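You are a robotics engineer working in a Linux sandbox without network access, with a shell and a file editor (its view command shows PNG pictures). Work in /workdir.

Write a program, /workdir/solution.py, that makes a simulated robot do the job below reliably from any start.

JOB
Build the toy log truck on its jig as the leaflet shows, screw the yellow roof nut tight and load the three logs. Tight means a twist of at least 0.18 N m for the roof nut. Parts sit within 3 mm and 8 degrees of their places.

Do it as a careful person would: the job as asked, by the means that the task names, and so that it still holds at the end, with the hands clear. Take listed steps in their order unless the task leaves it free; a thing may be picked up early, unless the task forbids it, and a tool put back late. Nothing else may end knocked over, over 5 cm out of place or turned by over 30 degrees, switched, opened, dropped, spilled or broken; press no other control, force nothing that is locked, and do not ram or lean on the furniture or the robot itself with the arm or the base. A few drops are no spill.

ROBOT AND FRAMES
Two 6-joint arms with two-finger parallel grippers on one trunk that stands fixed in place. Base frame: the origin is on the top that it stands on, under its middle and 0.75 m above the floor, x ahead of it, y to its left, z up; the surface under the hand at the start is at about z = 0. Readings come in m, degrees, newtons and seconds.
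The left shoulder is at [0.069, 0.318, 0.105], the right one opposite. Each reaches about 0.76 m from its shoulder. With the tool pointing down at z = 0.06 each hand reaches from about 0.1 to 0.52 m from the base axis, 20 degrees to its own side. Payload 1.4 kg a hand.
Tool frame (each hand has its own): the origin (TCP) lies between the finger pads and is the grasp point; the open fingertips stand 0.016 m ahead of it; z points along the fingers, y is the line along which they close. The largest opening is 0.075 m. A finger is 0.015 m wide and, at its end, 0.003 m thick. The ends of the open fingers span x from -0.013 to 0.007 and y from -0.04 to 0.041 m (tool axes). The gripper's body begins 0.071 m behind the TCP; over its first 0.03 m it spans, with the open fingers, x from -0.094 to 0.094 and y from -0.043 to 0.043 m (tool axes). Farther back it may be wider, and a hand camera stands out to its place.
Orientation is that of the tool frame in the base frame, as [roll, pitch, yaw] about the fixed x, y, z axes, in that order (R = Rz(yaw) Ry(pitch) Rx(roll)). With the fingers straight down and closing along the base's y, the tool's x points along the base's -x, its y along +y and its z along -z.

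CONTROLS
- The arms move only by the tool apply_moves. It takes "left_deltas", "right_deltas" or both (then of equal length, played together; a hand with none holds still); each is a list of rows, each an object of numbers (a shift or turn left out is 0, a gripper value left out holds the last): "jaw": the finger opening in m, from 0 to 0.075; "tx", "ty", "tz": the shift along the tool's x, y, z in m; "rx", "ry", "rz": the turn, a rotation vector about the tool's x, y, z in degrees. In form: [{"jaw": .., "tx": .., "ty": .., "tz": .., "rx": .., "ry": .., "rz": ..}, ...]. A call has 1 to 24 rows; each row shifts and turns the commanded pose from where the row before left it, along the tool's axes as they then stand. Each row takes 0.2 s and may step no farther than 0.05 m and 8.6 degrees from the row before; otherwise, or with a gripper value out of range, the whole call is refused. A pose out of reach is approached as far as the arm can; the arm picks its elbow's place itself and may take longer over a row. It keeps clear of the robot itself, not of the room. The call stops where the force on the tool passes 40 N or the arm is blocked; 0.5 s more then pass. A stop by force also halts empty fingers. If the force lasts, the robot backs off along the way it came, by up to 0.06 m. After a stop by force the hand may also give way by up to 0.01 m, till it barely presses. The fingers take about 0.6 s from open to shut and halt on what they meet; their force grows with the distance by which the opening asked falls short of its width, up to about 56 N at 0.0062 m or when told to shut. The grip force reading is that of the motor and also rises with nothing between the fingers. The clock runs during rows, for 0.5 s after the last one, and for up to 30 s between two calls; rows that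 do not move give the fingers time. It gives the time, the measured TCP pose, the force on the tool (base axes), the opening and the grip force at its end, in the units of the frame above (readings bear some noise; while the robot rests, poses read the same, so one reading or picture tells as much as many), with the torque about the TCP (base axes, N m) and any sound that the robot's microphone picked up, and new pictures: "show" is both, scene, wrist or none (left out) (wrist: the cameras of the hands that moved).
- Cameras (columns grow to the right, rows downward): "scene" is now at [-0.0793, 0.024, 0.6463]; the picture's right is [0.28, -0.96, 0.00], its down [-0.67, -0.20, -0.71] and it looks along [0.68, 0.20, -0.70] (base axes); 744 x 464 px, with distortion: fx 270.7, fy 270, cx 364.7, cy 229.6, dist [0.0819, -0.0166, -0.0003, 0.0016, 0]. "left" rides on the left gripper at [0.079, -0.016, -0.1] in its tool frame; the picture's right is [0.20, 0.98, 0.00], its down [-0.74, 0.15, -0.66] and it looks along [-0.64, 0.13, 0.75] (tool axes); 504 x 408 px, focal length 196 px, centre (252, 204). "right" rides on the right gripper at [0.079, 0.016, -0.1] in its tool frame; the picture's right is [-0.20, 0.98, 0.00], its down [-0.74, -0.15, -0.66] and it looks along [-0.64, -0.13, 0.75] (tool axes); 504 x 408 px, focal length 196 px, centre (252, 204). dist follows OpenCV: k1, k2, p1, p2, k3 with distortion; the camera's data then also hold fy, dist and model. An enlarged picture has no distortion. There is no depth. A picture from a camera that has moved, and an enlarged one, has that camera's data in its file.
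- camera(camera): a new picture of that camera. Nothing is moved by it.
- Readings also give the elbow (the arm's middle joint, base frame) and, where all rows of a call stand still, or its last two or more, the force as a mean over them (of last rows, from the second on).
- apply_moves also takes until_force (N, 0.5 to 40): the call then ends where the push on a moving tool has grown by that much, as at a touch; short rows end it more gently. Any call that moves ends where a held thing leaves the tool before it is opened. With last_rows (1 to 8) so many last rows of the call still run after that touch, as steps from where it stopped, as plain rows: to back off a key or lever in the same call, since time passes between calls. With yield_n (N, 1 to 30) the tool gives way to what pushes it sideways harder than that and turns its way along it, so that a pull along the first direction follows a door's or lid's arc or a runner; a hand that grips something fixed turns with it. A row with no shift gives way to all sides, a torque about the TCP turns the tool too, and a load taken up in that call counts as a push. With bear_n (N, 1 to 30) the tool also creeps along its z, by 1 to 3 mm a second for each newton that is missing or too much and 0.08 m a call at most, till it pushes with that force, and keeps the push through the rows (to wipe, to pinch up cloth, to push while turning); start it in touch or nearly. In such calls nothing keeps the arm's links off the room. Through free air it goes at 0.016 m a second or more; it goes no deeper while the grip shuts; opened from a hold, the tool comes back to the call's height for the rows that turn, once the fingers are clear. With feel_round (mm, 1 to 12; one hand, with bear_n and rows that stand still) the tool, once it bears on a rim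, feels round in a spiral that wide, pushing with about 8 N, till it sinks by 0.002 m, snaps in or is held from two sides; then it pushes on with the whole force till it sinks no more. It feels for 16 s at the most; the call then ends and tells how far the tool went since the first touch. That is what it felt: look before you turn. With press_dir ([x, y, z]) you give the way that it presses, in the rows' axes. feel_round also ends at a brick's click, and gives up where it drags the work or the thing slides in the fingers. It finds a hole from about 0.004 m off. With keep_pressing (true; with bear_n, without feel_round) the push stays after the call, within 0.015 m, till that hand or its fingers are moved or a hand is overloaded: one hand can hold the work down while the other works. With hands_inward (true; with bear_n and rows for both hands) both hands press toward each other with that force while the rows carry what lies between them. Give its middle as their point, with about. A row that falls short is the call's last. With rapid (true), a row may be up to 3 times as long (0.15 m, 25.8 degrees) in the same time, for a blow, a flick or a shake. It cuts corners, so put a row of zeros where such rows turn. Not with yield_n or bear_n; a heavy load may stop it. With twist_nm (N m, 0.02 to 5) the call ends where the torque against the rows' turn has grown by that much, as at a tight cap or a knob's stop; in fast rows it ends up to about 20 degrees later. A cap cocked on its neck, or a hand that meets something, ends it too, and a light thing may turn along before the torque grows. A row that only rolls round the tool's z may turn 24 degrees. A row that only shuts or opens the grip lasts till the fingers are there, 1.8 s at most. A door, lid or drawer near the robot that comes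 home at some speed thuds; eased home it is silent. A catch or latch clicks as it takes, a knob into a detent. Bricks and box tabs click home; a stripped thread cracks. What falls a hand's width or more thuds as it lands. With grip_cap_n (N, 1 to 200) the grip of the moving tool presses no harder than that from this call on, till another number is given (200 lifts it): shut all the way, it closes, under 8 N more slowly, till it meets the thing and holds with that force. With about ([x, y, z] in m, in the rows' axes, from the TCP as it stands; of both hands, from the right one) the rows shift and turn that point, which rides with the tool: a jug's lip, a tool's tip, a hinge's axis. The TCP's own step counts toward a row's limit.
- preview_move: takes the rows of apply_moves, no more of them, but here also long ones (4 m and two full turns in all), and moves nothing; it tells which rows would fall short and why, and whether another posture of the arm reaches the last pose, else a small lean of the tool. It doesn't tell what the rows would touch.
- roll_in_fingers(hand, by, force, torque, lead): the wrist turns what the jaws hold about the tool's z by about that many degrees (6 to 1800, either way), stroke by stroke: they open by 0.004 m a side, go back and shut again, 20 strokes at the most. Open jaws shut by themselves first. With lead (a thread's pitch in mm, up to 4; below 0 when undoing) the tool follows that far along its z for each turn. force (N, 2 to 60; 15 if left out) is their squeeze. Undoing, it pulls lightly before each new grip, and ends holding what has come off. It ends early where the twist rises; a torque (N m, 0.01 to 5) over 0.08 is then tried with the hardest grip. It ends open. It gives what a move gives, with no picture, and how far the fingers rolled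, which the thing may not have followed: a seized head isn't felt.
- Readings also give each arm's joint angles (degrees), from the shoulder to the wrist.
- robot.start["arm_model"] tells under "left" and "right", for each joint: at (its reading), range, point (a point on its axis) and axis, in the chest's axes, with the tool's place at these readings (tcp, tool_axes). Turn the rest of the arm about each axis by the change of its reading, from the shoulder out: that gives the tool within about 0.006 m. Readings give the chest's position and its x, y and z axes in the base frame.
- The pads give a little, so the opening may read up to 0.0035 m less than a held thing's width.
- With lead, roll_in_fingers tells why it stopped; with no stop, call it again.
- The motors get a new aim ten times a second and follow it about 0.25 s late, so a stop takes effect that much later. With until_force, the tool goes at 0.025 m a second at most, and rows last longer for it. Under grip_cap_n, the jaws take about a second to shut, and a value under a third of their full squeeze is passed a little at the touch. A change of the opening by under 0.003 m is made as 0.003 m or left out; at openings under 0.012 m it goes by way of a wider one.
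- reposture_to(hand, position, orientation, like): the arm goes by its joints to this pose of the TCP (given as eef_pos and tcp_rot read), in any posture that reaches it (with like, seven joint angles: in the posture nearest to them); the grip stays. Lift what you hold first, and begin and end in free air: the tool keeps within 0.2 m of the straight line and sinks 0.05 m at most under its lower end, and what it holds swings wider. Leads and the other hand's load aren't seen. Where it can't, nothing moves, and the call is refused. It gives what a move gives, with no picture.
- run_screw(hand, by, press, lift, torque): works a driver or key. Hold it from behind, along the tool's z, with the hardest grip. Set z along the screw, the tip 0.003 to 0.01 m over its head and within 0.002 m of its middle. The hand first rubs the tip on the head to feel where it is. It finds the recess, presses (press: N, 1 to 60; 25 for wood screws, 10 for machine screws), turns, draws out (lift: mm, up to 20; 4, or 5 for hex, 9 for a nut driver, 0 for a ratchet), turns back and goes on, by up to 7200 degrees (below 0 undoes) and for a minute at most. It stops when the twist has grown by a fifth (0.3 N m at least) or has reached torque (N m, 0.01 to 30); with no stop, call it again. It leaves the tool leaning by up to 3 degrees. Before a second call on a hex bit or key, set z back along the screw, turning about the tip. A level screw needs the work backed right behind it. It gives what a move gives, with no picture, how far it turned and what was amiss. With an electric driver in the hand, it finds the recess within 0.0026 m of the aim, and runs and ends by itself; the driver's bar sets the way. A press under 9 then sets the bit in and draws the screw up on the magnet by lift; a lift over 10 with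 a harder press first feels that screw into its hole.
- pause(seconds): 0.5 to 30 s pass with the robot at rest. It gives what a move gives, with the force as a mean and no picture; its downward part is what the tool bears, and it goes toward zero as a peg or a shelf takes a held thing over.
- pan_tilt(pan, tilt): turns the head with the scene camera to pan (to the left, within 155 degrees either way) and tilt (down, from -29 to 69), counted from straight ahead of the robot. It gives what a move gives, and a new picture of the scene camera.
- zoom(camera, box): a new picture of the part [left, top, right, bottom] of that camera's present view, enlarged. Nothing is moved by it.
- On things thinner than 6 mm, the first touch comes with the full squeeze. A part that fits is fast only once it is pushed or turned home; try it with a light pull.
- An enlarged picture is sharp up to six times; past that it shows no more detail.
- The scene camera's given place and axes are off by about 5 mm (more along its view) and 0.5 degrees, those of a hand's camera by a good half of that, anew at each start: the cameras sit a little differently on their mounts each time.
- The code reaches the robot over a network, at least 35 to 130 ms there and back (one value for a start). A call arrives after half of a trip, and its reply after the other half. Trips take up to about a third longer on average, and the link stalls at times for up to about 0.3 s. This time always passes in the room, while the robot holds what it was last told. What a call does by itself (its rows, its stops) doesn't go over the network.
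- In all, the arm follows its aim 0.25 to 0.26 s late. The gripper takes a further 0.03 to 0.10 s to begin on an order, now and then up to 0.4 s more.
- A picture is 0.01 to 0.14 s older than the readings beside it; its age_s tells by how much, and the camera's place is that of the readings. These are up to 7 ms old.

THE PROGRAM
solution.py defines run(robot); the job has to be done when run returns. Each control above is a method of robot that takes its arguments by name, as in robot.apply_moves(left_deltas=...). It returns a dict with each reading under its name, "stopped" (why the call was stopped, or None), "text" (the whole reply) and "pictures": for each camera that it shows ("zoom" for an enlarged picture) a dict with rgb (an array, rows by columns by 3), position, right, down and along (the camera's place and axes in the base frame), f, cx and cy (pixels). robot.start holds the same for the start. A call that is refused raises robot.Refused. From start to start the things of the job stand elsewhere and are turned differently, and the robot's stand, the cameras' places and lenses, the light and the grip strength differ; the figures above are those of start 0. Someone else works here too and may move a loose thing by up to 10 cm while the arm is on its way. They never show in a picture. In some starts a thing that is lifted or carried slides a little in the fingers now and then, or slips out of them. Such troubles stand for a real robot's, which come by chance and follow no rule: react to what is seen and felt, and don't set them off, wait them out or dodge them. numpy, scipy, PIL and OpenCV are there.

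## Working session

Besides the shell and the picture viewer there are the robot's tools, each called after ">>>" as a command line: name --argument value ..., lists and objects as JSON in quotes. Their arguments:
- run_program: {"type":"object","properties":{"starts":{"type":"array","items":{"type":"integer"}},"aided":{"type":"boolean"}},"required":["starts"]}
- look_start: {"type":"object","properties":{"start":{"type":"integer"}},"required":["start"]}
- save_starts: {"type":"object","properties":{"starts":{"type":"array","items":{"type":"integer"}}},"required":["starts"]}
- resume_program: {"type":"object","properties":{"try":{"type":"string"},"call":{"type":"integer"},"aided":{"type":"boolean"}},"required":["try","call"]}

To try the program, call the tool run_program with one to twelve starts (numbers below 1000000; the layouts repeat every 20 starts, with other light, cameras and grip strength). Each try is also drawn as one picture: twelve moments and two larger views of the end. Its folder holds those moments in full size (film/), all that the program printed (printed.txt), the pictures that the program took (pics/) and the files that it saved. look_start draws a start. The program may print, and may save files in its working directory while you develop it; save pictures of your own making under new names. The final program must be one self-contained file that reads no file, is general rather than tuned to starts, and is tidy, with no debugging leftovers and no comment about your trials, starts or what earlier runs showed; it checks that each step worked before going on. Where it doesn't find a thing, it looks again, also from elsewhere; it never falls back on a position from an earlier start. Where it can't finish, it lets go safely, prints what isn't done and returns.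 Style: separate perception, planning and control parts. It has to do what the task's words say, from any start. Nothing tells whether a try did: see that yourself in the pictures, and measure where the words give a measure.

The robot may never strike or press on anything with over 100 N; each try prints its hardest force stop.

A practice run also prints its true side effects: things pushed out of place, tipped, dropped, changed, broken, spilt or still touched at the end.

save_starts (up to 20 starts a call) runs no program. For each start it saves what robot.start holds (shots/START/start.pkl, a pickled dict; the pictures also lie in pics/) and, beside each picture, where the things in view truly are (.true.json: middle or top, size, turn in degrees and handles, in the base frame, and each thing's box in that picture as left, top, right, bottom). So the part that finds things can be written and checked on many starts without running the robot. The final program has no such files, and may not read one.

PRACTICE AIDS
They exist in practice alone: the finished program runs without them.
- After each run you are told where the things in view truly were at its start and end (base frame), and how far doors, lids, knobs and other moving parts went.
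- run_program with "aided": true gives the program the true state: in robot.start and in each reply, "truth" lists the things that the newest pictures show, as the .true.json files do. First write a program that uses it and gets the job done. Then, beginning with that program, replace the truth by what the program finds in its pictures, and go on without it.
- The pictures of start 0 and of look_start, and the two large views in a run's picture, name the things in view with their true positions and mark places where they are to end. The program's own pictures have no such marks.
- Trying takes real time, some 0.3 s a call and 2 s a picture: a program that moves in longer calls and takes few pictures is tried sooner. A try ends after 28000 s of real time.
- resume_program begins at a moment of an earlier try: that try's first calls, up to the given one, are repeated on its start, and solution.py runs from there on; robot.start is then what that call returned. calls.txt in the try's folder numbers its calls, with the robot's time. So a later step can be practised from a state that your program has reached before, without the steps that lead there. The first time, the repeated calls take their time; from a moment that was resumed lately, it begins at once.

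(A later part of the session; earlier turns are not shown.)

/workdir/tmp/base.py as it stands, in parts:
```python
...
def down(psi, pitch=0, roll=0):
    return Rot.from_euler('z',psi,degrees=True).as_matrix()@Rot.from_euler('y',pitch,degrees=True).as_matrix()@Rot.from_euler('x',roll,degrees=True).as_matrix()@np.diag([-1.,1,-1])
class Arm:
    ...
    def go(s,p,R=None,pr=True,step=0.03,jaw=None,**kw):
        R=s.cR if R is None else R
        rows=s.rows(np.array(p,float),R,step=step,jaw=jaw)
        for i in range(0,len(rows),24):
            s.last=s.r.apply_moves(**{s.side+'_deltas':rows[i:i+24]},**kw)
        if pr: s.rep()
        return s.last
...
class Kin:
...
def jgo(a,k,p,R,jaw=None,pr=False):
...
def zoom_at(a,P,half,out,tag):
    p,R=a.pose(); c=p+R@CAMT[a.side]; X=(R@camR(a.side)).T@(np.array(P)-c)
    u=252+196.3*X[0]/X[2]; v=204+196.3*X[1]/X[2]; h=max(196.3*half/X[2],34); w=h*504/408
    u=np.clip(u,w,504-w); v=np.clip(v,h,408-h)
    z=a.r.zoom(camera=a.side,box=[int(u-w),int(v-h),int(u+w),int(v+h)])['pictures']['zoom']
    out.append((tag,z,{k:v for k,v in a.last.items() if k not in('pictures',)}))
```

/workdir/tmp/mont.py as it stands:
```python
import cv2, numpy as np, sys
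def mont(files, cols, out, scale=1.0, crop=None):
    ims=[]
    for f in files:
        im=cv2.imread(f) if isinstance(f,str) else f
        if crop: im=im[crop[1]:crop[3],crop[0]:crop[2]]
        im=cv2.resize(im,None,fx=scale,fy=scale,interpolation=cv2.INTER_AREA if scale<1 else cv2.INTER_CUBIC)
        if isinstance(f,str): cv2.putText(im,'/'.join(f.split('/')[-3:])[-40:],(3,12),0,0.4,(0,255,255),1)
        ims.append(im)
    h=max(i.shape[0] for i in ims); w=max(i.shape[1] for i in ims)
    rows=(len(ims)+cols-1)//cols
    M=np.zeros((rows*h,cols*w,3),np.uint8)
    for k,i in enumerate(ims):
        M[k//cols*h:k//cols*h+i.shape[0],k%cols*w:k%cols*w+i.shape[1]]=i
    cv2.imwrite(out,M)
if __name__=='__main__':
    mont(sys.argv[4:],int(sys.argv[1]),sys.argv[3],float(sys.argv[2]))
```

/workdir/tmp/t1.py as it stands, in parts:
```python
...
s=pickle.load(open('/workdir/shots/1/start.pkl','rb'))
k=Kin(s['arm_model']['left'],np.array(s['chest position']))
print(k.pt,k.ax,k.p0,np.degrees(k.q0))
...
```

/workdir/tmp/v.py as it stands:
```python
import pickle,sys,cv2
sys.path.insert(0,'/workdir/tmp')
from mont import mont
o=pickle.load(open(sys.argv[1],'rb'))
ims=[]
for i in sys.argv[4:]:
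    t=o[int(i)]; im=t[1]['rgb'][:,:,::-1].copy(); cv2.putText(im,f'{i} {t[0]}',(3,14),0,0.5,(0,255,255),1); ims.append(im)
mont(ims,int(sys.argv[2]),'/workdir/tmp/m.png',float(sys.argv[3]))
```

>>> run_program --starts '[0]'

```text
start 0: the program ran to its end; ended at 35 s after 39 calls; force stops 0; side effects: none; picture: runs/005_start0/film.png
truly, at the start (base frame, m): wheel set middle [0.262, 0.529, 0.035], turned -90.0 degrees; wheel set middle [0.262, 0.614, 0.035], turned -90.0 degrees; wheel set middle [0.262, 0.699, 0.035], turned -90.0 degrees; truck deck middle [0.377, 0.631, 0.019], turned -90.0 degrees; truck cab middle [0.482, 0.623, 0.043], turned 61.0 degrees; truck hood middle [0.449, 0.395, 0.025], turned 136.0 degrees; cab roof middle [0.472, 0.732, 0.019], turned -90.0 degrees; exhaust stack middle [0.44, 0.154, 0.033], turned -134.0 degrees; load stake middle [0.247, 0.08, 0.039], turned -90.0 degrees; load stake middle [0.297, 0.08, 0.039], turned -90.0 degrees; load stake middle [0.347, 0.08, 0.039], turned -90.0 degrees; load stake middle [0.397, 0.08, 0.039], turned -90.0 degrees; toy log middle [0.267, -0.032, 0.02], turned -148.0 degrees; toy log middle [0.337, -0.032, 0.02], turned -148.0 degrees; toy log middle [0.407, -0.032, 0.02], turned -147.0 degrees; roof nut middle [0.234, 0.382, 0.022], turned -67.0 degrees
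truly, at the end (base frame, m): wheel set middle [0.262, 0.529, 0.035], turned -90.0 degrees; wheel set middle [0.262, 0.614, 0.035], turned -90.0 degrees; wheel set middle [0.262, 0.699, 0.035], turned -90.0 degrees; truck deck middle [0.377, 0.631, 0.019], turned -90.0 degrees; truck cab middle [0.482, 0.623, 0.043], turned 61.0 degrees; truck hood middle [0.449, 0.395, 0.025], turned 136.0 degrees; cab roof middle [0.472, 0.732, 0.019], turned -90.0 degrees; exhaust stack middle [0.44, 0.154, 0.033], turned -134.0 degrees; load stake middle [0.247, 0.08, 0.039], turned -90.0 degrees; load stake middle [0.297, 0.08, 0.039], turned -90.0 degrees; load stake middle [0.347, 0.08, 0.039], turned -90.0 degrees; load stake middle [0.397, 0.08, 0.039], turned -90.0 degrees; toy log middle [0.267, -0.032, 0.02], turned -148.0 degrees; toy log middle [0.337, -0.032, 0.02], turned -148.0 degrees; toy log middle [0.407, -0.032, 0.02], turned -147.0 degrees; roof nut middle [0.234, 0.382, 0.022], turned -67.0 degrees
 t 1.5 cmd [0.19 0.63 0.15] err mm [-0.6 -0.3  0.5] deg [ 0.2 -0.1  0. ] q [-62.1, 22.0, 0.0, 72.4, 84.5, 90.5, -61.8] F [-2.9, -4.3, -3.5] 
 t 16.1 cmd [0.3  0.05 0.15] err mm [-0.2  1.2  1.1] deg [-0.1 -0.5 -0.2] q [41.4, 24.1, 0.0, 69.3, 86.2, 90.3, 41.2] F [-2.3, 1.5, -0.6] 
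0.075
 t 21.7 cmd [0.3  0.05 0.15] err mm [0.8 0.4 0. ] deg [ 0.  -0.2  0.4] q [50.7, 24.9, 0.0, 68.3, 86.6, 90.1, -39.0] F [-0.4, 1.0, 0.1] 
0.075
 t 24.3 cmd [0.3  0.05 0.15] err mm [0.6 0.2 0.1] deg [ 0.  -0.2  0.3] q [50.7, 24.9, 0.0, 68.3, 86.6, 90.1, -39.0] F [0.1, 0.6, 0.0] 
0.0
 t 29.9 cmd [0.3  0.05 0.15] err mm [ 0.4 -0.7 -0.3] deg [ 0.1 -0.  -0.5] q [41.5, 25.0, 0.0, 68.4, 86.7, 90.1, 41.0] F [0.8, -1.9, 0.2] 
0.0
 t 34.5 cmd [0.3  0.05 0.15] err mm [-0.3 -0.3 -1.8] deg [ 0.2  0.2 -0.3] q [39.0, 14.9, 0.0, 82.5, 83.0, 90.0, 98.8] F [-0.9, -0.2, -0.3] 
0.03
```

```bash
cd /workdir; d=$(ls -d runs/* | tail -1); cat $d/printed.txt | head -50; python3 tmp/v.py $d/views.pkl 3 0.9 0 1 2 3 6 7; cp tmp/m.png tmp/m1.png;  python3 tmp/v.py $d/views.pkl 4 0.9 9 10 11 12 13 15 16 17 18 19 21 23
```

```text
 t 1.5 cmd [0.19 0.63 0.15] err mm [-0.6 -0.3  0.5] deg [ 0.2 -0.1  0. ] q [-62.1, 22.0, 0.0, 72.4, 84.5, 90.5, -61.8] F [-2.9, -4.3, -3.5] 
 t 16.1 cmd [0.3  0.05 0.15] err mm [-0.2  1.2  1.1] deg [-0.1 -0.5 -0.2] q [41.4, 24.1, 0.0, 69.3, 86.2, 90.3, 41.2] F [-2.3, 1.5, -0.6] 
0.075
 t 21.7 cmd [0.3  0.05 0.15] err mm [0.8 0.4 0. ] deg [ 0.  -0.2  0.4] q [50.7, 24.9, 0.0, 68.3, 86.6, 90.1, -39.0] F [-0.4, 1.0, 0.1] 
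0.075
 t 24.3 cmd [0.3  0.05 0.15] err mm [0.6 0.2 0.1] deg [ 0.  -0.2  0.3] q [50.7, 24.9, 0.0, 68.3, 86.6, 90.1, -39.0] F [0.1, 0.6, 0.0] 
0.0
 t 29.9 cmd [0.3  0.05 0.15] err mm [ 0.4 -0.7 -0.3] deg [ 0.1 -0.  -0.5] q [41.5, 25.0, 0.0, 68.4, 86.7, 90.1, 41.0] F [0.8, -1.9, 0.2] 
0.0
 t 34.5 cmd [0.3  0.05 0.15] err mm [-0.3 -0.3 -1.8] deg [ 0.2  0.2 -0.3] q [39.0, 14.9, 0.0, 82.5, 83.0, 90.0, 98.8] F [-0.9, -0.2, -0.3] 
0.03
```

View /workdir/tmp/m1.png

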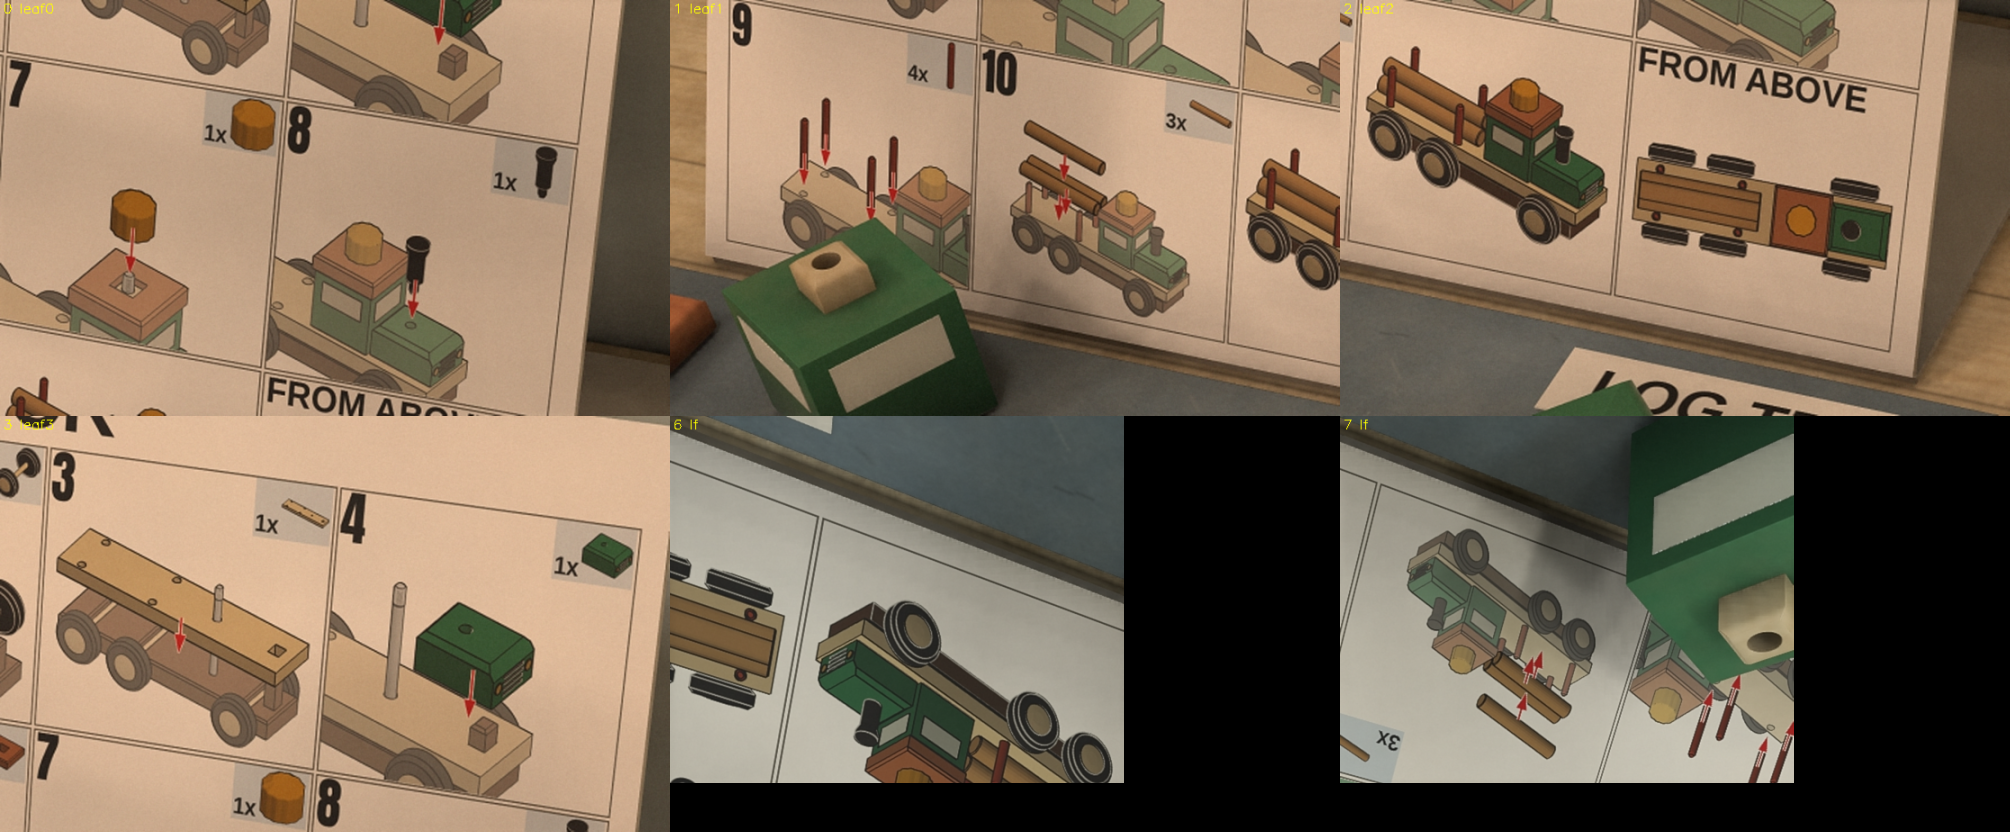

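View /workdir/tmp/m.png

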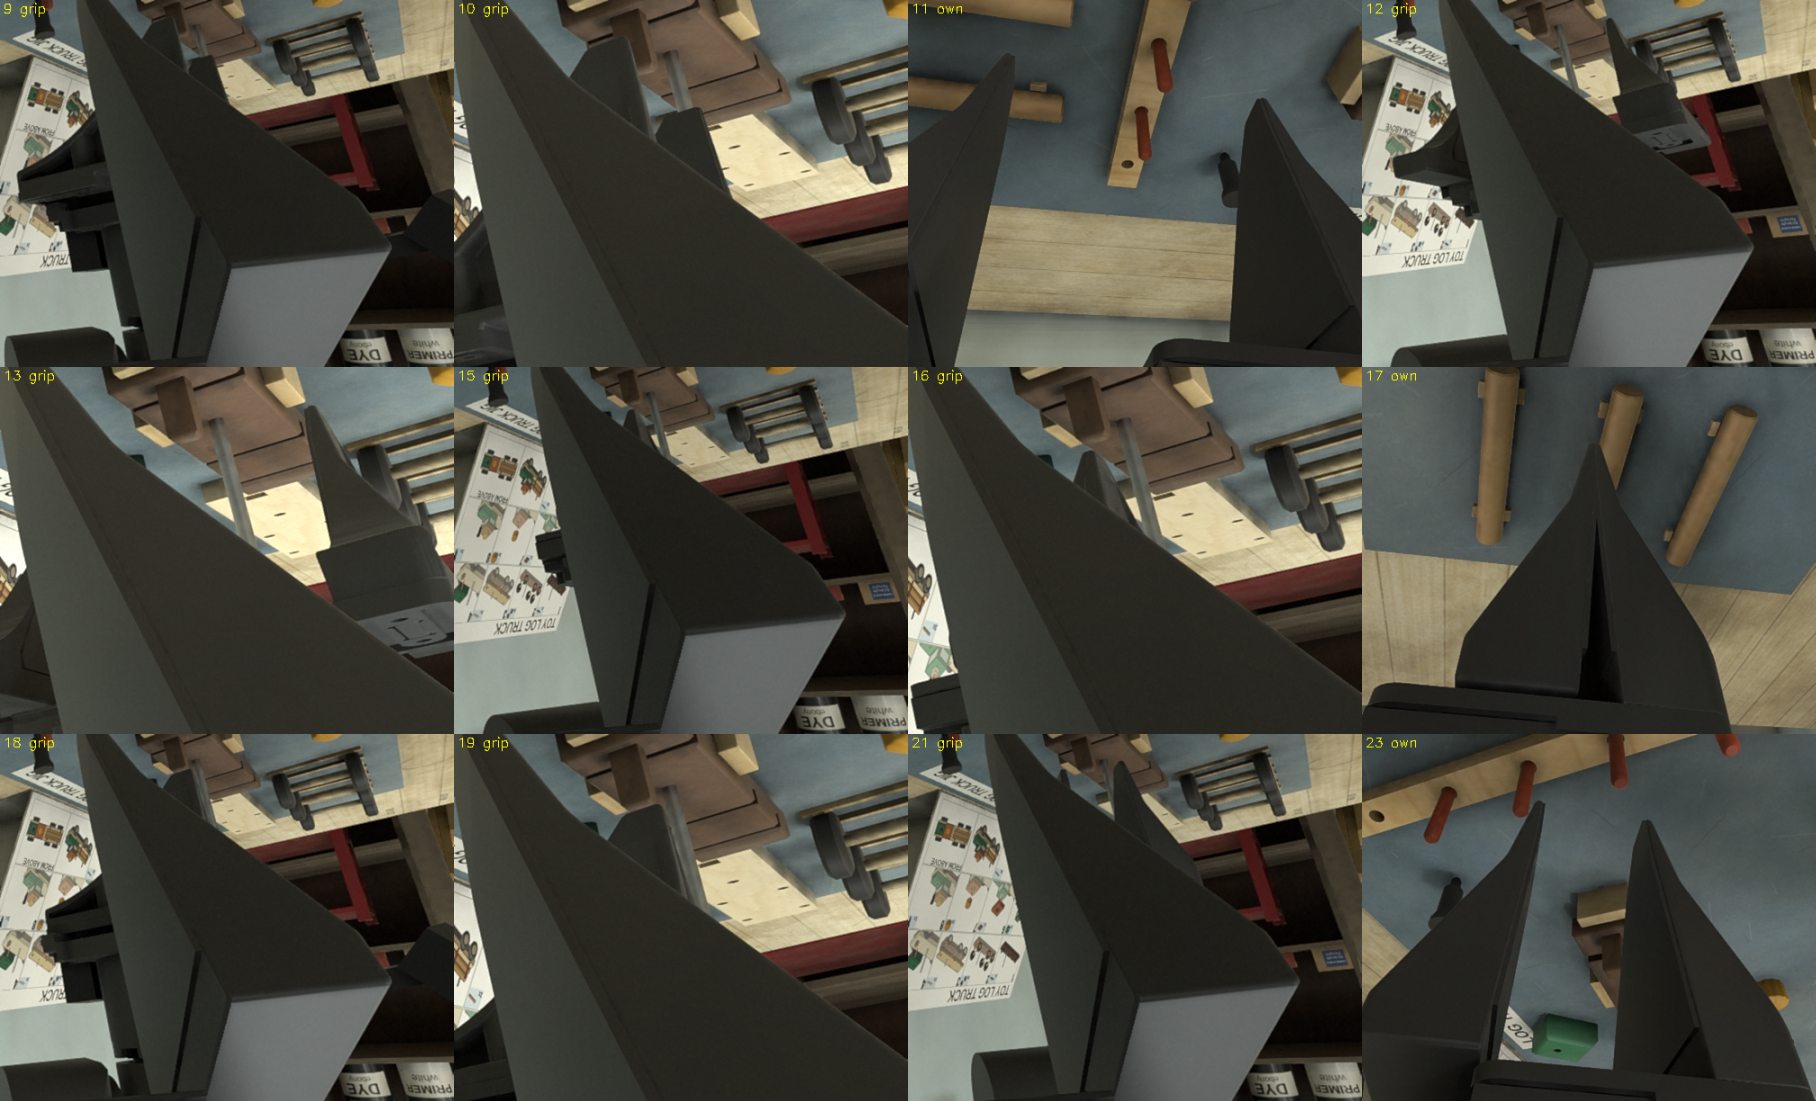

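```bash
cd /workdir; cat > tmp/ortho.py <<'E'
import cv2,numpy as np,json
def load(fn):
    d=json.load(open(fn.replace('.png','.json'))); d['rgb']=cv2.imread(fn)[:,:,::-1]; return d
def ortho(z,O,U,V,ur,vr,s=4,grid=10):
    u=np.arange(ur[0],ur[1],1/s);v=np.arange(vr[0],vr[1],1/s)
    uu,vv=np.meshgrid(u,v)
    P=np.array(O)+uu[...,None]*np.array(U)*1e-3+vv[...,None]*np.array(V)*1e-3
    R=np.array([z['right'],z['down'],z['along']]); X=(P-np.array(z['position']))@R.T
    mx=z['cx']+z['f']*X[...,0]/X[...,2]; my=z['cy']+z['f']*X[...,1]/X[...,2]
    im=cv2.remap(np.ascontiguousarray(z['rgb'][:,:,::-1]),mx.astype('f4')-.5,my.astype('f4')-.5,cv2.INTER_CUBIC)
    im=(255*(im/255.)**0.7).astype('u1')
    o=im.copy()
    for g in range(int(np.ceil(ur[0]/grid))*grid,ur[1],grid):
        x=int((g-ur[0])*s); cv2.line(o,(x,0),(x,im.shape[0]),(255,255,0),1)
    for g in range(int(np.ceil(vr[0]/grid))*grid,vr[1],grid):
        y=int((g-vr[0])*s); cv2.line(o,(0,y),(im.shape[1],y),(255,255,0),1)
    im=cv2.addWeighted(im,0.75,o,0.25,0)
    for g in range(int(np.ceil(ur[0]/grid))*grid,ur[1],grid): cv2.putText(im,str(g),(int((g-ur[0])*s)-8,10),0,0.33,(0,255,255),1)
    for g in range(int(np.ceil(vr[0]/grid))*grid,vr[1],grid): cv2.putText(im,str(g),(0,int((g-vr[0])*s)+3),0,0.33,(0,255,255),1)
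    return im
E
python3 - <<'E'
import sys; sys.path.insert(0,'/workdir/tmp')
from ortho import *
z=load('/workdir/runs/002_start0/pics/006_zoom.png')
print({k:v for k,v in z.items() if k!='rgb'})
a=ortho(z,[0.342,0.332,0.043],[0,-1,0],[-1,0,0],(-150,150),(-60,60),5)
b=ortho(z,[0.342-0.028,0.332,0.0],[0,-1,0],[0,0,-1],(-150,150),(-70,10),5)
c=ortho(z,[0.342,0.332,0.0],[0,-1,0],[0,0,-1],(-150,150),(-150,-30),5)
cv2.imwrite('/workdir/tmp/m.png',np.vstack([a,b,c]))
E
```

```text
{'position': [-0.0793, 0.024, 0.6463], 'right': [0.2842, -0.9588, 0.0], 'down': [-0.672, -0.1992, -0.7133], 'along': [0.6838, 0.2027, -0.7009], 'f': 1394.4, 'cx': 639.9, 'cy': 49.4, 'age_s': 0.047}
```

View /workdir/tmp/m.png

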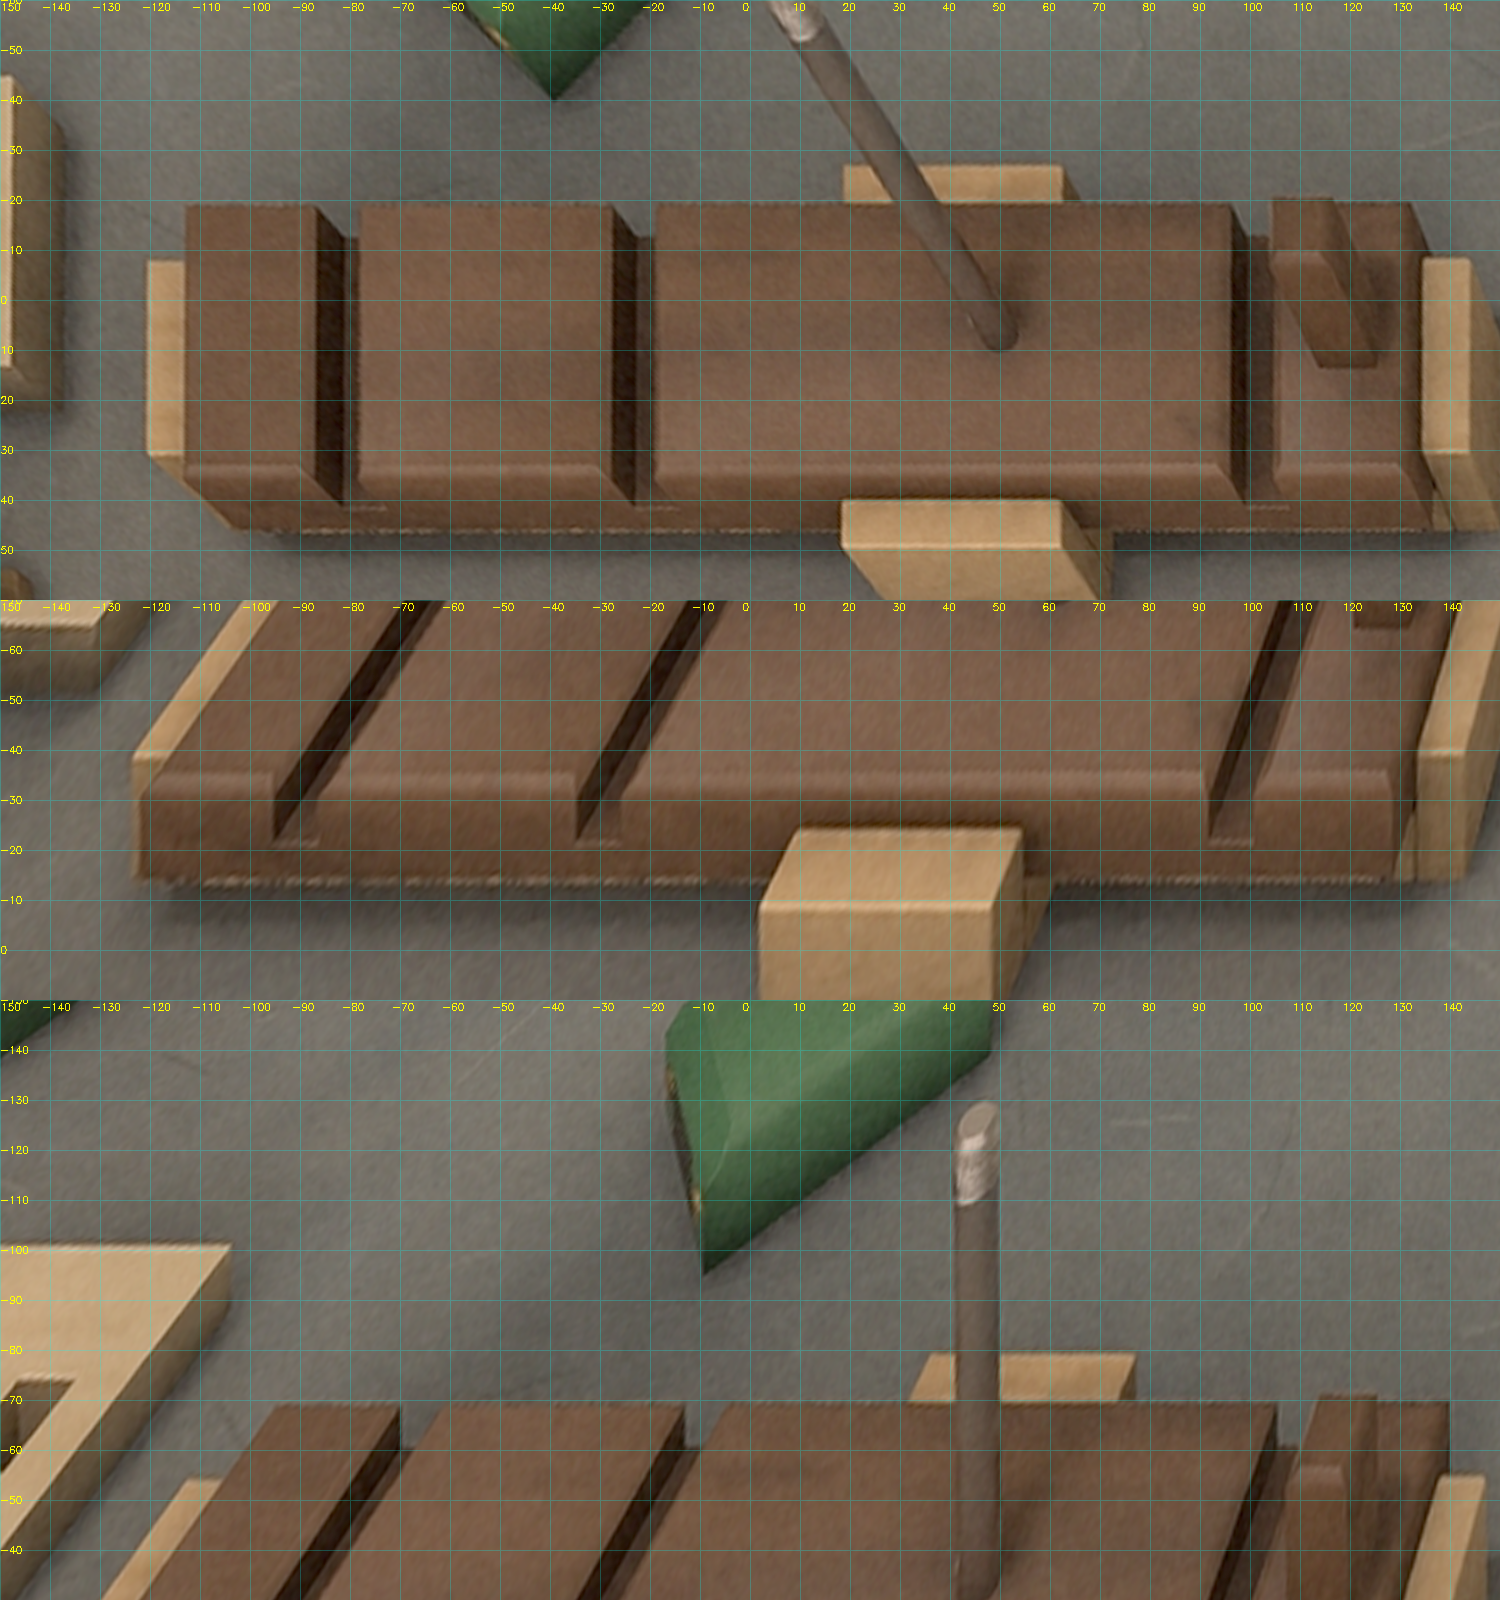

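```bash
mkdir -p /workdir/src; cd /workdir; cat > src/a_geometry.py <<'E'
"""Builds the toy log truck on its jig.

Perception fits measured models of the parts to the edges in the pictures, planning picks grasps and
paths with the arm's own model, and control closes the loop with the hand camera and the sense of touch.
"""
import itertools
from dataclasses import dataclass, field

import cv2
import numpy as np
from scipy.spatial import ConvexHull
from scipy.spatial.transform import Rotation

MM = 0.001
DEG = np.pi / 180
X, Y, Z = np.eye(3)


# ======================================================================================================
# Geometry: poses are 4 x 4 matrices, in metres and radians
# ======================================================================================================

def unit(vector):
    return vector / np.maximum(np.linalg.norm(vector, axis=-1, keepdims=True), 1e-12)


def rotation(vector):
    return cv2.Rodrigues(np.asarray(vector, float))[0]


def rotation_vector(matrix):
    return Rotation.from_matrix(matrix[:3, :3]).as_rotvec()


def rotation_between(a, b):
    """The shortest turn that takes direction a to direction b."""
    axis = np.cross(a, b)
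    return rotation(unit(axis) * np.arctan2(np.linalg.norm(axis), a @ b))


def angle_between(a, b):
    return np.arctan2(np.linalg.norm(np.cross(a, b)), a @ b)


def frame(position=(0, 0, 0), axes=np.eye(3)):
    pose = np.eye(4)
    pose[:3, :3], pose[:3, 3] = axes, position
    return pose


def turn(axis, angle):
    return frame(axes=rotation(np.asarray(axis) * angle))


def inverse(pose):
    return frame(-pose[:3, :3].T @ pose[:3, 3], pose[:3, :3].T)


def transform(pose, points):
    return np.asarray(points) @ pose[:3, :3].T + pose[:3, 3]


def shifted(pose, shift):
    return frame(pose[:3, 3] + shift, pose[:3, :3])


def nudged(pose, step):
    """The pose shifted by step[:3] and turned about its own origin by step[3:], both in the outer axes."""
    return frame(pose[:3, 3] + step[:3], rotation(step[3:]) @ pose[:3, :3])


def difference(goal, pose):
    """The step for which nudged(pose, step) is the goal."""
    return np.r_[goal[:3, 3] - pose[:3, 3], rotation_vector(goal[:3, :3] @ pose[:3, :3].T)]


def distance(goal, pose):
    """How far apart two poses are: (metres, radians)."""
    step = difference(goal, pose)
    return np.linalg.norm(step[:3]), np.linalg.norm(step[3:])


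def heading(pose):
    return np.arctan2(pose[1, 0], pose[0, 0])
E
cat > src/b_shapes.py <<'E'


# ======================================================================================================
# Shapes: convex solids and flat markings, given in millimetres
# ======================================================================================================

@dataclass
class Solid:
    points: np.ndarray
    planes: np.ndarray
    paint: str

    def __post_init__(self):
        self.middle = (self.points.min(0) + self.points.max(0)) / 2
        self.radius = np.linalg.norm(self.points - self.middle, axis=1).max()


class Shape:
    """A rigid model: its solids hide and collide, its edges are what a camera can measure."""

    def __init__(self):
        self.solids = []
        self.points = np.zeros((0, 3))
        self.pairs = np.zeros((0, 2), int)
        self.normals = np.zeros((0, 2, 3))
        self.rounded = np.zeros(0, bool)
        self.paints = np.zeros(0, int)

    def _add_edges(self, points, pairs, normals, rounded, paint):
        self.pairs = np.vstack([self.pairs, np.asarray(pairs, int).reshape(-1, 2) + len(self.points)])
        self.points = np.vstack([self.points, points])
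        self.normals = np.vstack([self.normals, np.reshape(normals, (-1, 2, 3))])
        self.rounded = np.r_[self.rounded, rounded].astype(bool)
        self.paints = np.r_[self.paints, np.full(len(pairs), list(PAINTS).index(paint))]

    def solid(self, points, paint, crease=25, edges=True):
        """Adds a convex solid. Edges flatter than `crease` degrees show only as outlines."""
        points = np.asarray(points, float) * MM
        hull = ConvexHull(points)
        normals = hull.equations[:, :3]
        face = np.repeat(np.arange(len(normals)), 3)
        other = hull.neighbors.ravel()
        pairs = hull.simplices[:, [[1, 2], [0, 2], [0, 1]]].reshape(-1, 2)
        cosine = np.sum(normals[face] * normals[other], 1)
        keep = (other > face) & (cosine < np.cos(DEG)) & edges
        self._add_edges(points, pairs[keep], np.stack([normals[face], normals[other]], 1)[keep],
                        cosine[keep] > np.cos(crease * DEG), paint)
        planes = hull.equations[np.unique(hull.equations.round(5) + 0.0, axis=0, return_index=True)[1]]
        self.solids.append(Solid(points, planes, paint))
        return self

    def marking(self, points, normal, paint):
        """Adds the closed rim of a hole or of a painted patch; `paint` is what surrounds it."""
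        index = np.arange(len(points))
        self._add_edges(np.asarray(points, float) * MM, np.c_[index, np.roll(index, 1)],
                        np.tile(normal, (len(points), 2, 1)), np.zeros(len(points)), paint)
        return self

    def include(self, other, pose):
        """Adds all of another shape at a pose."""
        self.pairs = np.vstack([self.pairs, other.pairs + len(self.points)])
        self.points = np.vstack([self.points, transform(pose, other.points)])
        self.normals = np.vstack([self.normals, other.normals @ pose[:3, :3].T])
        self.rounded = np.r_[self.rounded, other.rounded]
        self.paints = np.r_[self.paints, other.paints]
        for solid in other.solids:
            self.solids.append(Solid(transform(pose, solid.points), solid.planes @ inverse(pose), solid.paint))
        return self

    def hides(self, points, eye):
        """Which points this shape hides from the eye, all in the shape's frame."""
        hidden = np.zeros(len(points), bool)
        rays = eye - points
        lengths = np.sum(rays ** 2, 1)
        for solid in self.solids:
            along = np.clip(np.sum((solid.middle - points) * rays, 1) / lengths, 0, 1)
            miss = np.linalg.norm(points + along[:, None] * rays - solid.middle, axis=1)
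            near = np.flatnonzero((miss < solid.radius) & ~hidden)
            if len(near):
                height = points[near] @ solid.planes[:, :3].T + solid.planes[:, 3] + 0.25 * MM
                rate = rays[near] @ solid.planes[:, :3].T
                crossing = -height / np.where(np.abs(rate) < 1e-12, 1e-12, rate)
                enter = np.where(rate < -1e-12, crossing, 0).max(1).clip(0)
                leave = np.where(rate >= -1e-12, crossing, 1).min(1).clip(max=1)
                hidden[near] = enter < leave
        return hidden

    def clearance(self, points):
        """A lower bound of each point's distance from the shape; below zero inside it."""
        gaps = [(points @ solid.planes[:, :3].T + solid.planes[:, 3]).max(1) for solid in self.solids]
        return np.min(gaps, 0)


def rectangle(x, y, z):
    return [(x[0], y[0], z), (x[1], y[0], z), (x[1], y[1], z), (x[0], y[1], z)]


def square(half, z, x=0.0):
    return rectangle((x - half, x + half), (-half, half), z)


def circle(radius, z, x=0.0, y=0.0, corners=32):
    angles = np.arange(corners) * 2 * np.pi / corners
    return [(x + radius * np.cos(a), y + radius * np.sin(a), z) for a in angles]


def block(x, y, z, bevel=0.0):
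    """A box whose top edges may be bevelled."""
    points = rectangle(x, y, z[0]) + rectangle(x, y, z[1] - bevel)
    if bevel:
        points += rectangle((x[0] + bevel, x[1] - bevel), (y[0] + bevel, y[1] - bevel), z[1])
    return points


def turned(profile, x=0.0, y=0.0, corners=32):
    """A body of revolution about z, from its (radius, z) profile."""
    return [point for radius, z in profile for point in circle(radius, z, x, y, corners)]


def quarter_turn(points, quarters):
    return np.asarray(points) @ rotation(Z * quarters * np.pi / 2).T
E
cat > src/c_edges.py <<'E'


# ======================================================================================================
# Perception: pictures, and fitting shapes to their edges
# ======================================================================================================

class View:
    """A picture without distortion, with its camera's pose in the frame that the fit works in."""

    def __init__(self, picture, pose, balance=np.ones(3)):
        self.rgb = np.asarray(picture["rgb"], np.float32)
        self.focal = picture["f"]
        self.centre = np.array([picture["cx"], picture["cy"]]) - 0.5
        self.size = np.array(self.rgb.shape[1::-1])
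        self.pose = pose
        self.balance = balance
        self.smooth = cv2.GaussianBlur(self.rgb, (0, 0), 0.7)

    def project(self, points):
        """Pixels and depths of points."""
        local = transform(inverse(self.pose), points)
        depth = np.maximum(local[..., 2], 5 * MM)
        return self.centre + self.focal * local[..., :2] / depth[..., None], local[..., 2]

    def ray(self, pixels):
        flat = (np.asarray(pixels) - self.centre) / self.focal
        return np.concatenate([flat, np.ones_like(flat[..., :1])], -1) @ self.pose[:3, :3].T

    def on_level(self, pixels, height):
        """Where the pixels' rays meet a level plane."""
        rays = self.ray(pixels)
        return self.pose[:3, 3] + rays * ((height - self.pose[2, 3]) / rays[..., 2:])

    def contains(self, pixels, margin=2):
        return np.all((pixels >= margin) & (pixels <= self.size - 1 - margin), -1)

    def read(self, pixels, image=None):
        pixels = np.asarray(pixels, np.float32)
        image = self.smooth if image is None else image
        flat = pixels.reshape(len(pixels), -1, 2)
        values = cv2.remap(image, flat, None, cv2.INTER_LINEAR, borderMode=cv2.BORDER_REPLICATE)
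        return values.reshape(pixels.shape[:-1] + image.shape[2:])


@dataclass
class Samples:
    """Points on the visible edges of a shape, in the shape's frame."""
    edge: np.ndarray
    share: np.ndarray
    points: np.ndarray
    tangents: np.ndarray
    inward: np.ndarray
    outline: np.ndarray
    paints: np.ndarray

    def select(self, keep):
        return Samples(*(value[keep] for value in vars(self).values()))

    def in_picture(self, view, pose):
        """Pixels, and the edges' normals in the picture, which point into the shape at its outline."""
        pixels = view.project(transform(pose, self.points))[0]
        along = unit(view.project(transform(pose, self.points + 0.2 * MM * self.tangents))[0] - pixels)
        inner = view.project(transform(pose, self.points + 0.2 * MM * self.inward))[0] - pixels
        normals = np.c_[-along[:, 1], along[:, 0]]
        return pixels, normals * np.where(np.sum(normals * inner, 1) < 0, -1, 1)[:, None]


def sample_edges(view, shape, pose, screens=(), spacing=5.0, most=600):
    """Evenly spread points on the edges that show; `screens` are other (shape, pose) that may hide them."""
    eye = transform(inverse(pose), view.pose[:3, 3])
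    start, end = shape.points[shape.pairs[:, 0]], shape.points[shape.pairs[:, 1]]
    facing = np.einsum("eki,ei->ek", shape.normals, unit(eye - (start + end) / 2))
    outline = (facing[:, 0] > 0) != (facing[:, 1] > 0)
    shown = outline | (~shape.rounded & (facing.min(1) > 0.1))
    first, first_depth = view.project(transform(pose, start))
    last, last_depth = view.project(transform(pose, end))
    shown &= (np.minimum(first_depth, last_depth) > 10 * MM)
    shown &= np.all(np.maximum(first, last) > 0, 1) & np.all(np.minimum(first, last) < view.size, 1)
    lengths = np.linalg.norm(last - first, axis=1) * shown
    ends = np.cumsum(lengths)
    spacing = max(spacing, ends[-1] / (4 * most))
    places = np.arange(spacing / 2, ends[-1], spacing)
    edge = np.searchsorted(ends, places)
    share = 1 - (ends[edge] - places) / lengths[edge]
    share = share * first_depth[edge] / (share * first_depth[edge] + (1 - share) * last_depth[edge])
    points = start[edge] + share[:, None] * (end - start)[edge]
    samples = Samples(edge, share, points, unit(end - start)[edge], -shape.normals[edge].sum(1),
                      outline[edge], shape.paints[edge])
    samples = samples.select(view.contains(view.project(transform(pose, points))[0]))
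    if len(samples.edge) > 2 * most:
        samples = samples.select(np.linspace(0, len(samples.edge) - 1, 2 * most).astype(int))
    samples = samples.select(~shape.hides(samples.points, eye))
    for screen, screen_pose in screens:
        change = inverse(screen_pose) @ pose
        samples = samples.select(~screen.hides(transform(change, samples.points), transform(change, eye)))
    return samples


def edge_profiles(view, pixels, normals, reach):
    """Colours and edge strengths along each normal, at whole pixels from -reach to reach."""
    steps = np.arange(-reach - 3, reach + 4)
    along = np.c_[normals[:, 1], -normals[:, 0]]
    line = pixels[:, None] + steps[:, None] * normals[:, None]
    colours = np.mean([view.read(line + side * along[:, None]) for side in (-1.5, 0, 1.5)], 0)
    slope = np.linalg.norm(colours[:, 4:-2] - colours[:, 2:-4], axis=2) * view.contains(line[:, 3:-3], 1)
    level = np.linalg.norm(colours[:, 3:-3], axis=2) + 60
    return colours, slope, slope / level
E
cat > tmp/models0.py <<'E'
PAINTS=dict(mat=0,wood=0,brown=0,green=0,orange=0,red=0,yellow=0,black=0,steel=0,log=0,white=0)
D=dict(ch_h=19,ch_b=2,g0=-93.5,g1=-33.5,g2=93.5,gw=9,gd=11,post_x=40.5,post_r=4,post_c=1.2,post_t=14,peg_x=109.5,peg_h=6,peg_z=47,peg_b=2.5,ch_l=124,ch_w=28,post_z=109,
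  sq_x=105,sq_h=6.6,dp_x=36,dp_r=4.6,s0=-110,s1=-22,sy=23,sr=4.6,dk_l=129,dk_w=30,dk_h=16,
  cab_w=27,cab_h=52,boss=9,boss_z=64,boss_b=3,cab_r=4.6,win_w=19,win_0=26,win_1=44,
  rf_w=29,rf_h=15,rf_b=2,rf_s=9.6,
  hd_l=29,hd_w=23,hd_h=28,hd_sz=22,hd_sy=17,hd_fz=20,hd_fx=20,hd_x=-11,hd_r=4.6,hd_y=0,lamp_y=16,lamp_z=12,lamp_r=3.5,gr_y=10,gr_0=6,gr_1=17,
  wh_r=24,wh_i=32,wh_o=46,wh_b=2.5,wh_c=2.5,ax_r=4,hub_r=13,
  st_r=4,st_b=1.5,st_c=1.5,st_l=56, lg_r=9,lg_l=62,lg_b=1,
  ex_p=4,ex_b=1.5,ex_pz=10,ex_r=7,ex_z=36,ex_t=9.5,ex_tz=40,ex_h=44,
  nt_r=14.6,nt_h=22)
def chassis(d):
    s=Shape(); L=d['ch_l'];W=d['ch_w'];h=d['ch_h'];fl=h-d['gd']
    xs=[-L]+[d[g]+k*d['gw']/2 for g in('g0','g1','g2') for k in(-1,1)]+[L]
    for a,b in zip(xs[::2],xs[1::2]): s.solid(block((a,b),(-W,W),(0,h),d['ch_b']),'brown')
    s.solid(block((-L+1,L-1),(-W,W),(0,fl)),'brown',edges=False)
    for g in('g0','g1','g2'): s.marking(rectangle((d[g]-d['gw']/2,d[g]+d['gw']/2),(-W,W),fl),Z,'brown')
    r=d['post_r']; s.solid(turned([(r,h),(r,d['post_z']-d['post_c']),(r-d['post_c'],d['post_z'])],d['post_x']),'steel')
    p=d['peg_h']; s.solid(block((d['peg_x']-p,d['peg_x']+p),(-p,p),(h,d['peg_z']),d['peg_b']),'brown')
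    return s
def deck(d):
    h=d['dk_h']; s=Shape().solid(block((-d['dk_l'],d['dk_l']),(-d['dk_w'],d['dk_w']),(0,h)),'wood')
    s.marking(square(d['sq_h'],h,d['sq_x']),Z,'wood').marking(circle(d['dp_r'],h,d['dp_x']),Z,'wood')
    for x in('s0','s1'):
        for y in(-1,1): s.marking(circle(d['sr'],h,d[x],y*d['sy']),Z,'wood')
    return s
def cab(d):
    w=d['cab_w'];b=d['boss']; s=Shape().solid(block((-w,w),(-w,w),(0,d['cab_h'])),'green').solid(block((-b,b),(-b,b),(d['cab_h'],d['boss_z']),d['boss_b']),'wood')
    s.marking(circle(d['cab_r'],d['boss_z']),Z,'wood')
    for k in range(4): s.marking(quarter_turn([(w+.2,-d['win_w'],d['win_0']),(w+.2,d['win_w'],d['win_0']),(w+.2,d['win_w'],d['win_1']),(w+.2,-d['win_w'],d['win_1'])],k),quarter_turn(X,k),'green')
    return s
def roof(d):
    w=d['rf_w']; return Shape().solid(block((-w,w),(-w,w),(0,d['rf_h']),d['rf_b']),'orange').marking(square(d['rf_s'],d['rf_h']),Z,'orange')
def hood(d):
    l=d['hd_l'];w=d['hd_w'];h=d['hd_h']
    pts=rectangle((-l,l),(-w,w),0)+[(x,y*sy,z) for sy in(-1,1) for x,y,z in [(-l,w,d['hd_sz']),(-l,d['hd_sy'],h),(d['hd_fx'],d['hd_sy'],h),(l,w,d['hd_fz']),(l-(d['hd_sz']-d['hd_fz'])*(l-d['hd_fx'])/(h-d['hd_fz']),w,d['hd_sz'])]]
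    s=Shape().solid(pts,'green').marking(circle(d['hd_r'],h,d['hd_x'],d['hd_y']),Z,'green')
    for sy in(-1,1): s.marking([(l+.3,y,z) for y,z,_ in circle(d['lamp_r'],0,sy*d['lamp_y'],d['lamp_z'],16)],X,'green')
    s.marking([(l+.2,y,z) for y,z,_ in rectangle((-d['gr_y'],d['gr_y']),(d['gr_0'],d['gr_1']),0)],X,'green')
    return s
def wheels(d):
    s=Shape(); r=d['wh_r'];b=d['wh_b'];c=d['wh_c']
    s.solid(turned([(d['ax_r'],-d['wh_i']),(d['ax_r'],d['wh_i'])]),'wood')
    for g in(-1,1):
        s.solid(turned([(r-b,g*d['wh_i']),(r,g*(d['wh_i']+c)),(r,g*(d['wh_o']-c)),(r-b,g*d['wh_o'])],corners=48),'black')
        s.marking(circle(d['hub_r'],g*(d['wh_o']+.2)),g*Z,'black')
    return s
def stake(d):
    r=d['st_r'];l=d['st_l']; return Shape().solid(turned([(r-d['st_b'],0),(r,d['st_c']),(r,l-d['st_c']),(r-d['st_b'],l)]),'red')
def log(d):
    r=d['lg_r'];l=d['lg_l'];b=d['lg_b']; return Shape().solid(turned([(r-b,-l),(r,b-l),(r,l-b),(r-b,l)]),'log')
def stack(d):
    p=d['ex_p'];return Shape().solid(turned([(p-d['ex_b'],0),(p,d['ex_b']),(p,d['ex_pz'])]),'black').solid(turned([(d['ex_r'],d['ex_pz']),(d['ex_r'],d['ex_z'])]),'black').solid(turned([(d['ex_r'],d['ex_z']),(d['ex_t'],d['ex_tz']),(d['ex_t'],d['ex_h'])]),'black')
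def nut(d):
    return Shape().solid(turned([(d['nt_r'],0),(d['nt_r'],d['nt_h'])]),'yellow')
BUILD=dict(chassis=chassis,deck=deck,cab=cab,roof=roof,hood=hood,wheels=wheels,stake=stake,log=log,stack=stack,nut=nut)
E
cat tmp/base.py > solution.py; cat >> solution.py <<'E'
def run(robot):
    a=Arm(robot); out=[]; k=Kin(robot.start['arm_model']['left'],np.array(robot.start['chest position']))
    b=Arm(robot,'right'); kb=Kin(robot.start['arm_model']['right'],np.array(robot.start['chest position']))
    a.go([0.19,0.63,0.15])
    jgo(a,k,np.array([0.25,0.55,0.22]),down(45,-20))
    def sview(tag,P,half):
        c=robot.start['pictures']['scene']; Xc=np.array([c['right'],c['down'],c['along']])@(np.array(P)-c['position'])
        u,v=cv2.projectPoints(Xc[None],np.zeros(3),np.zeros(3),np.array([[c['f'],0,c['cx']],[0,c['fy'],c['cy']],[0,0,1]]),np.array(c['dist'],float))[0].ravel()
        h=max(c['f']*half/Xc[2],36);w=h*744/464
        out.append((tag,robot.zoom(camera='scene',box=[int(u-w),int(v-h),int(u+w),int(v+h)])['pictures']['zoom'],{k:v for k,v in a.last.items() if k not in('pictures',)}))
    jgo(a,k,np.array([0.30,0.10,0.2]),down(0,-20))
    for n,P in dict(w=[0.262,0.6,0.035],d=[0.377,0.63,0.02],cr=[0.48,0.68,0.03]).items(): sview(n,P,0.1)
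    jgo(b,kb,np.array([0.3,-0.2,0.26]),down(60,-50))
    for psi,jaw in ((0,0.075),(-90,0.075),(-90,0.0),(0,0.0),(60,0.03),(-150,0.05)):
        jgo(a,k,np.array([0.30,0.05,0.15]),down(psi),jaw=jaw); a.last=robot.pause(seconds=0.5); b.last=a.last
        zoom_at(b,[0.3,0.05,0.21],0.1,out,'grip'); zoom_at(b,[0.3,0.05,0.16],0.04,out,'grip')
        sview('sgrip',[0.3,0.05,0.2],0.09)
        z=robot.camera(camera='left')['pictures']['left']; out.append(('own',z,a.last))
    jgo(b,kb,np.array([0.3,-0.25,0.2]),down(0,-20))
    jgo(a,k,np.array([0.30,0.10,0.2]),down(0,-20),jaw=0.075)
    jgo(a,k,np.array([0.25,0.55,0.22]),down(45,-20))
    def view(tag,p,R,items):
        if not jgo(a,k,np.array(p),R): print(tag); return
        z=robot.camera(camera='left')['pictures']['left']; out.append((tag,z,{k:v for k,v in a.last.items() if k not in('pictures',)}))
        for n,Q,h in items: zoom_at(a,Q,h,out,tag+'_'+n)
    dk=[('d0',[0.377,0.55,0.02],0.06),('d1',[0.377,0.7,0.02],0.06),('dall',[0.377,0.63,0.02],0.13)]
    C=[0.482,0.623,0.043];Rf=[0.472,0.732,0.02]
    view('A',[0.42,0.62,0.13],down(20,-15),dk+[('r',Rf,0.04),('c',C,0.05)])
    view('B',[0.45,0.72,0.12],down(45,-25),dk+[('r',Rf,0.04),('c',C,0.05)])
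    view('C',[0.38,0.70,0.12],down(90,-15,15),dk+[('r',Rf,0.04),('c',C,0.05)])
    view('D',[0.38,0.60,0.12],down(-45,0,15),dk+[('r',Rf,0.04),('c',C,0.05)])
    view('E',[0.36,0.70,0.12],down(-45,0,20),dk+[('r',Rf,0.04),('c',C,0.05)])
    pickle.dump(out,open('views.pkl','wb'))
E
```

```text
(no output)
```

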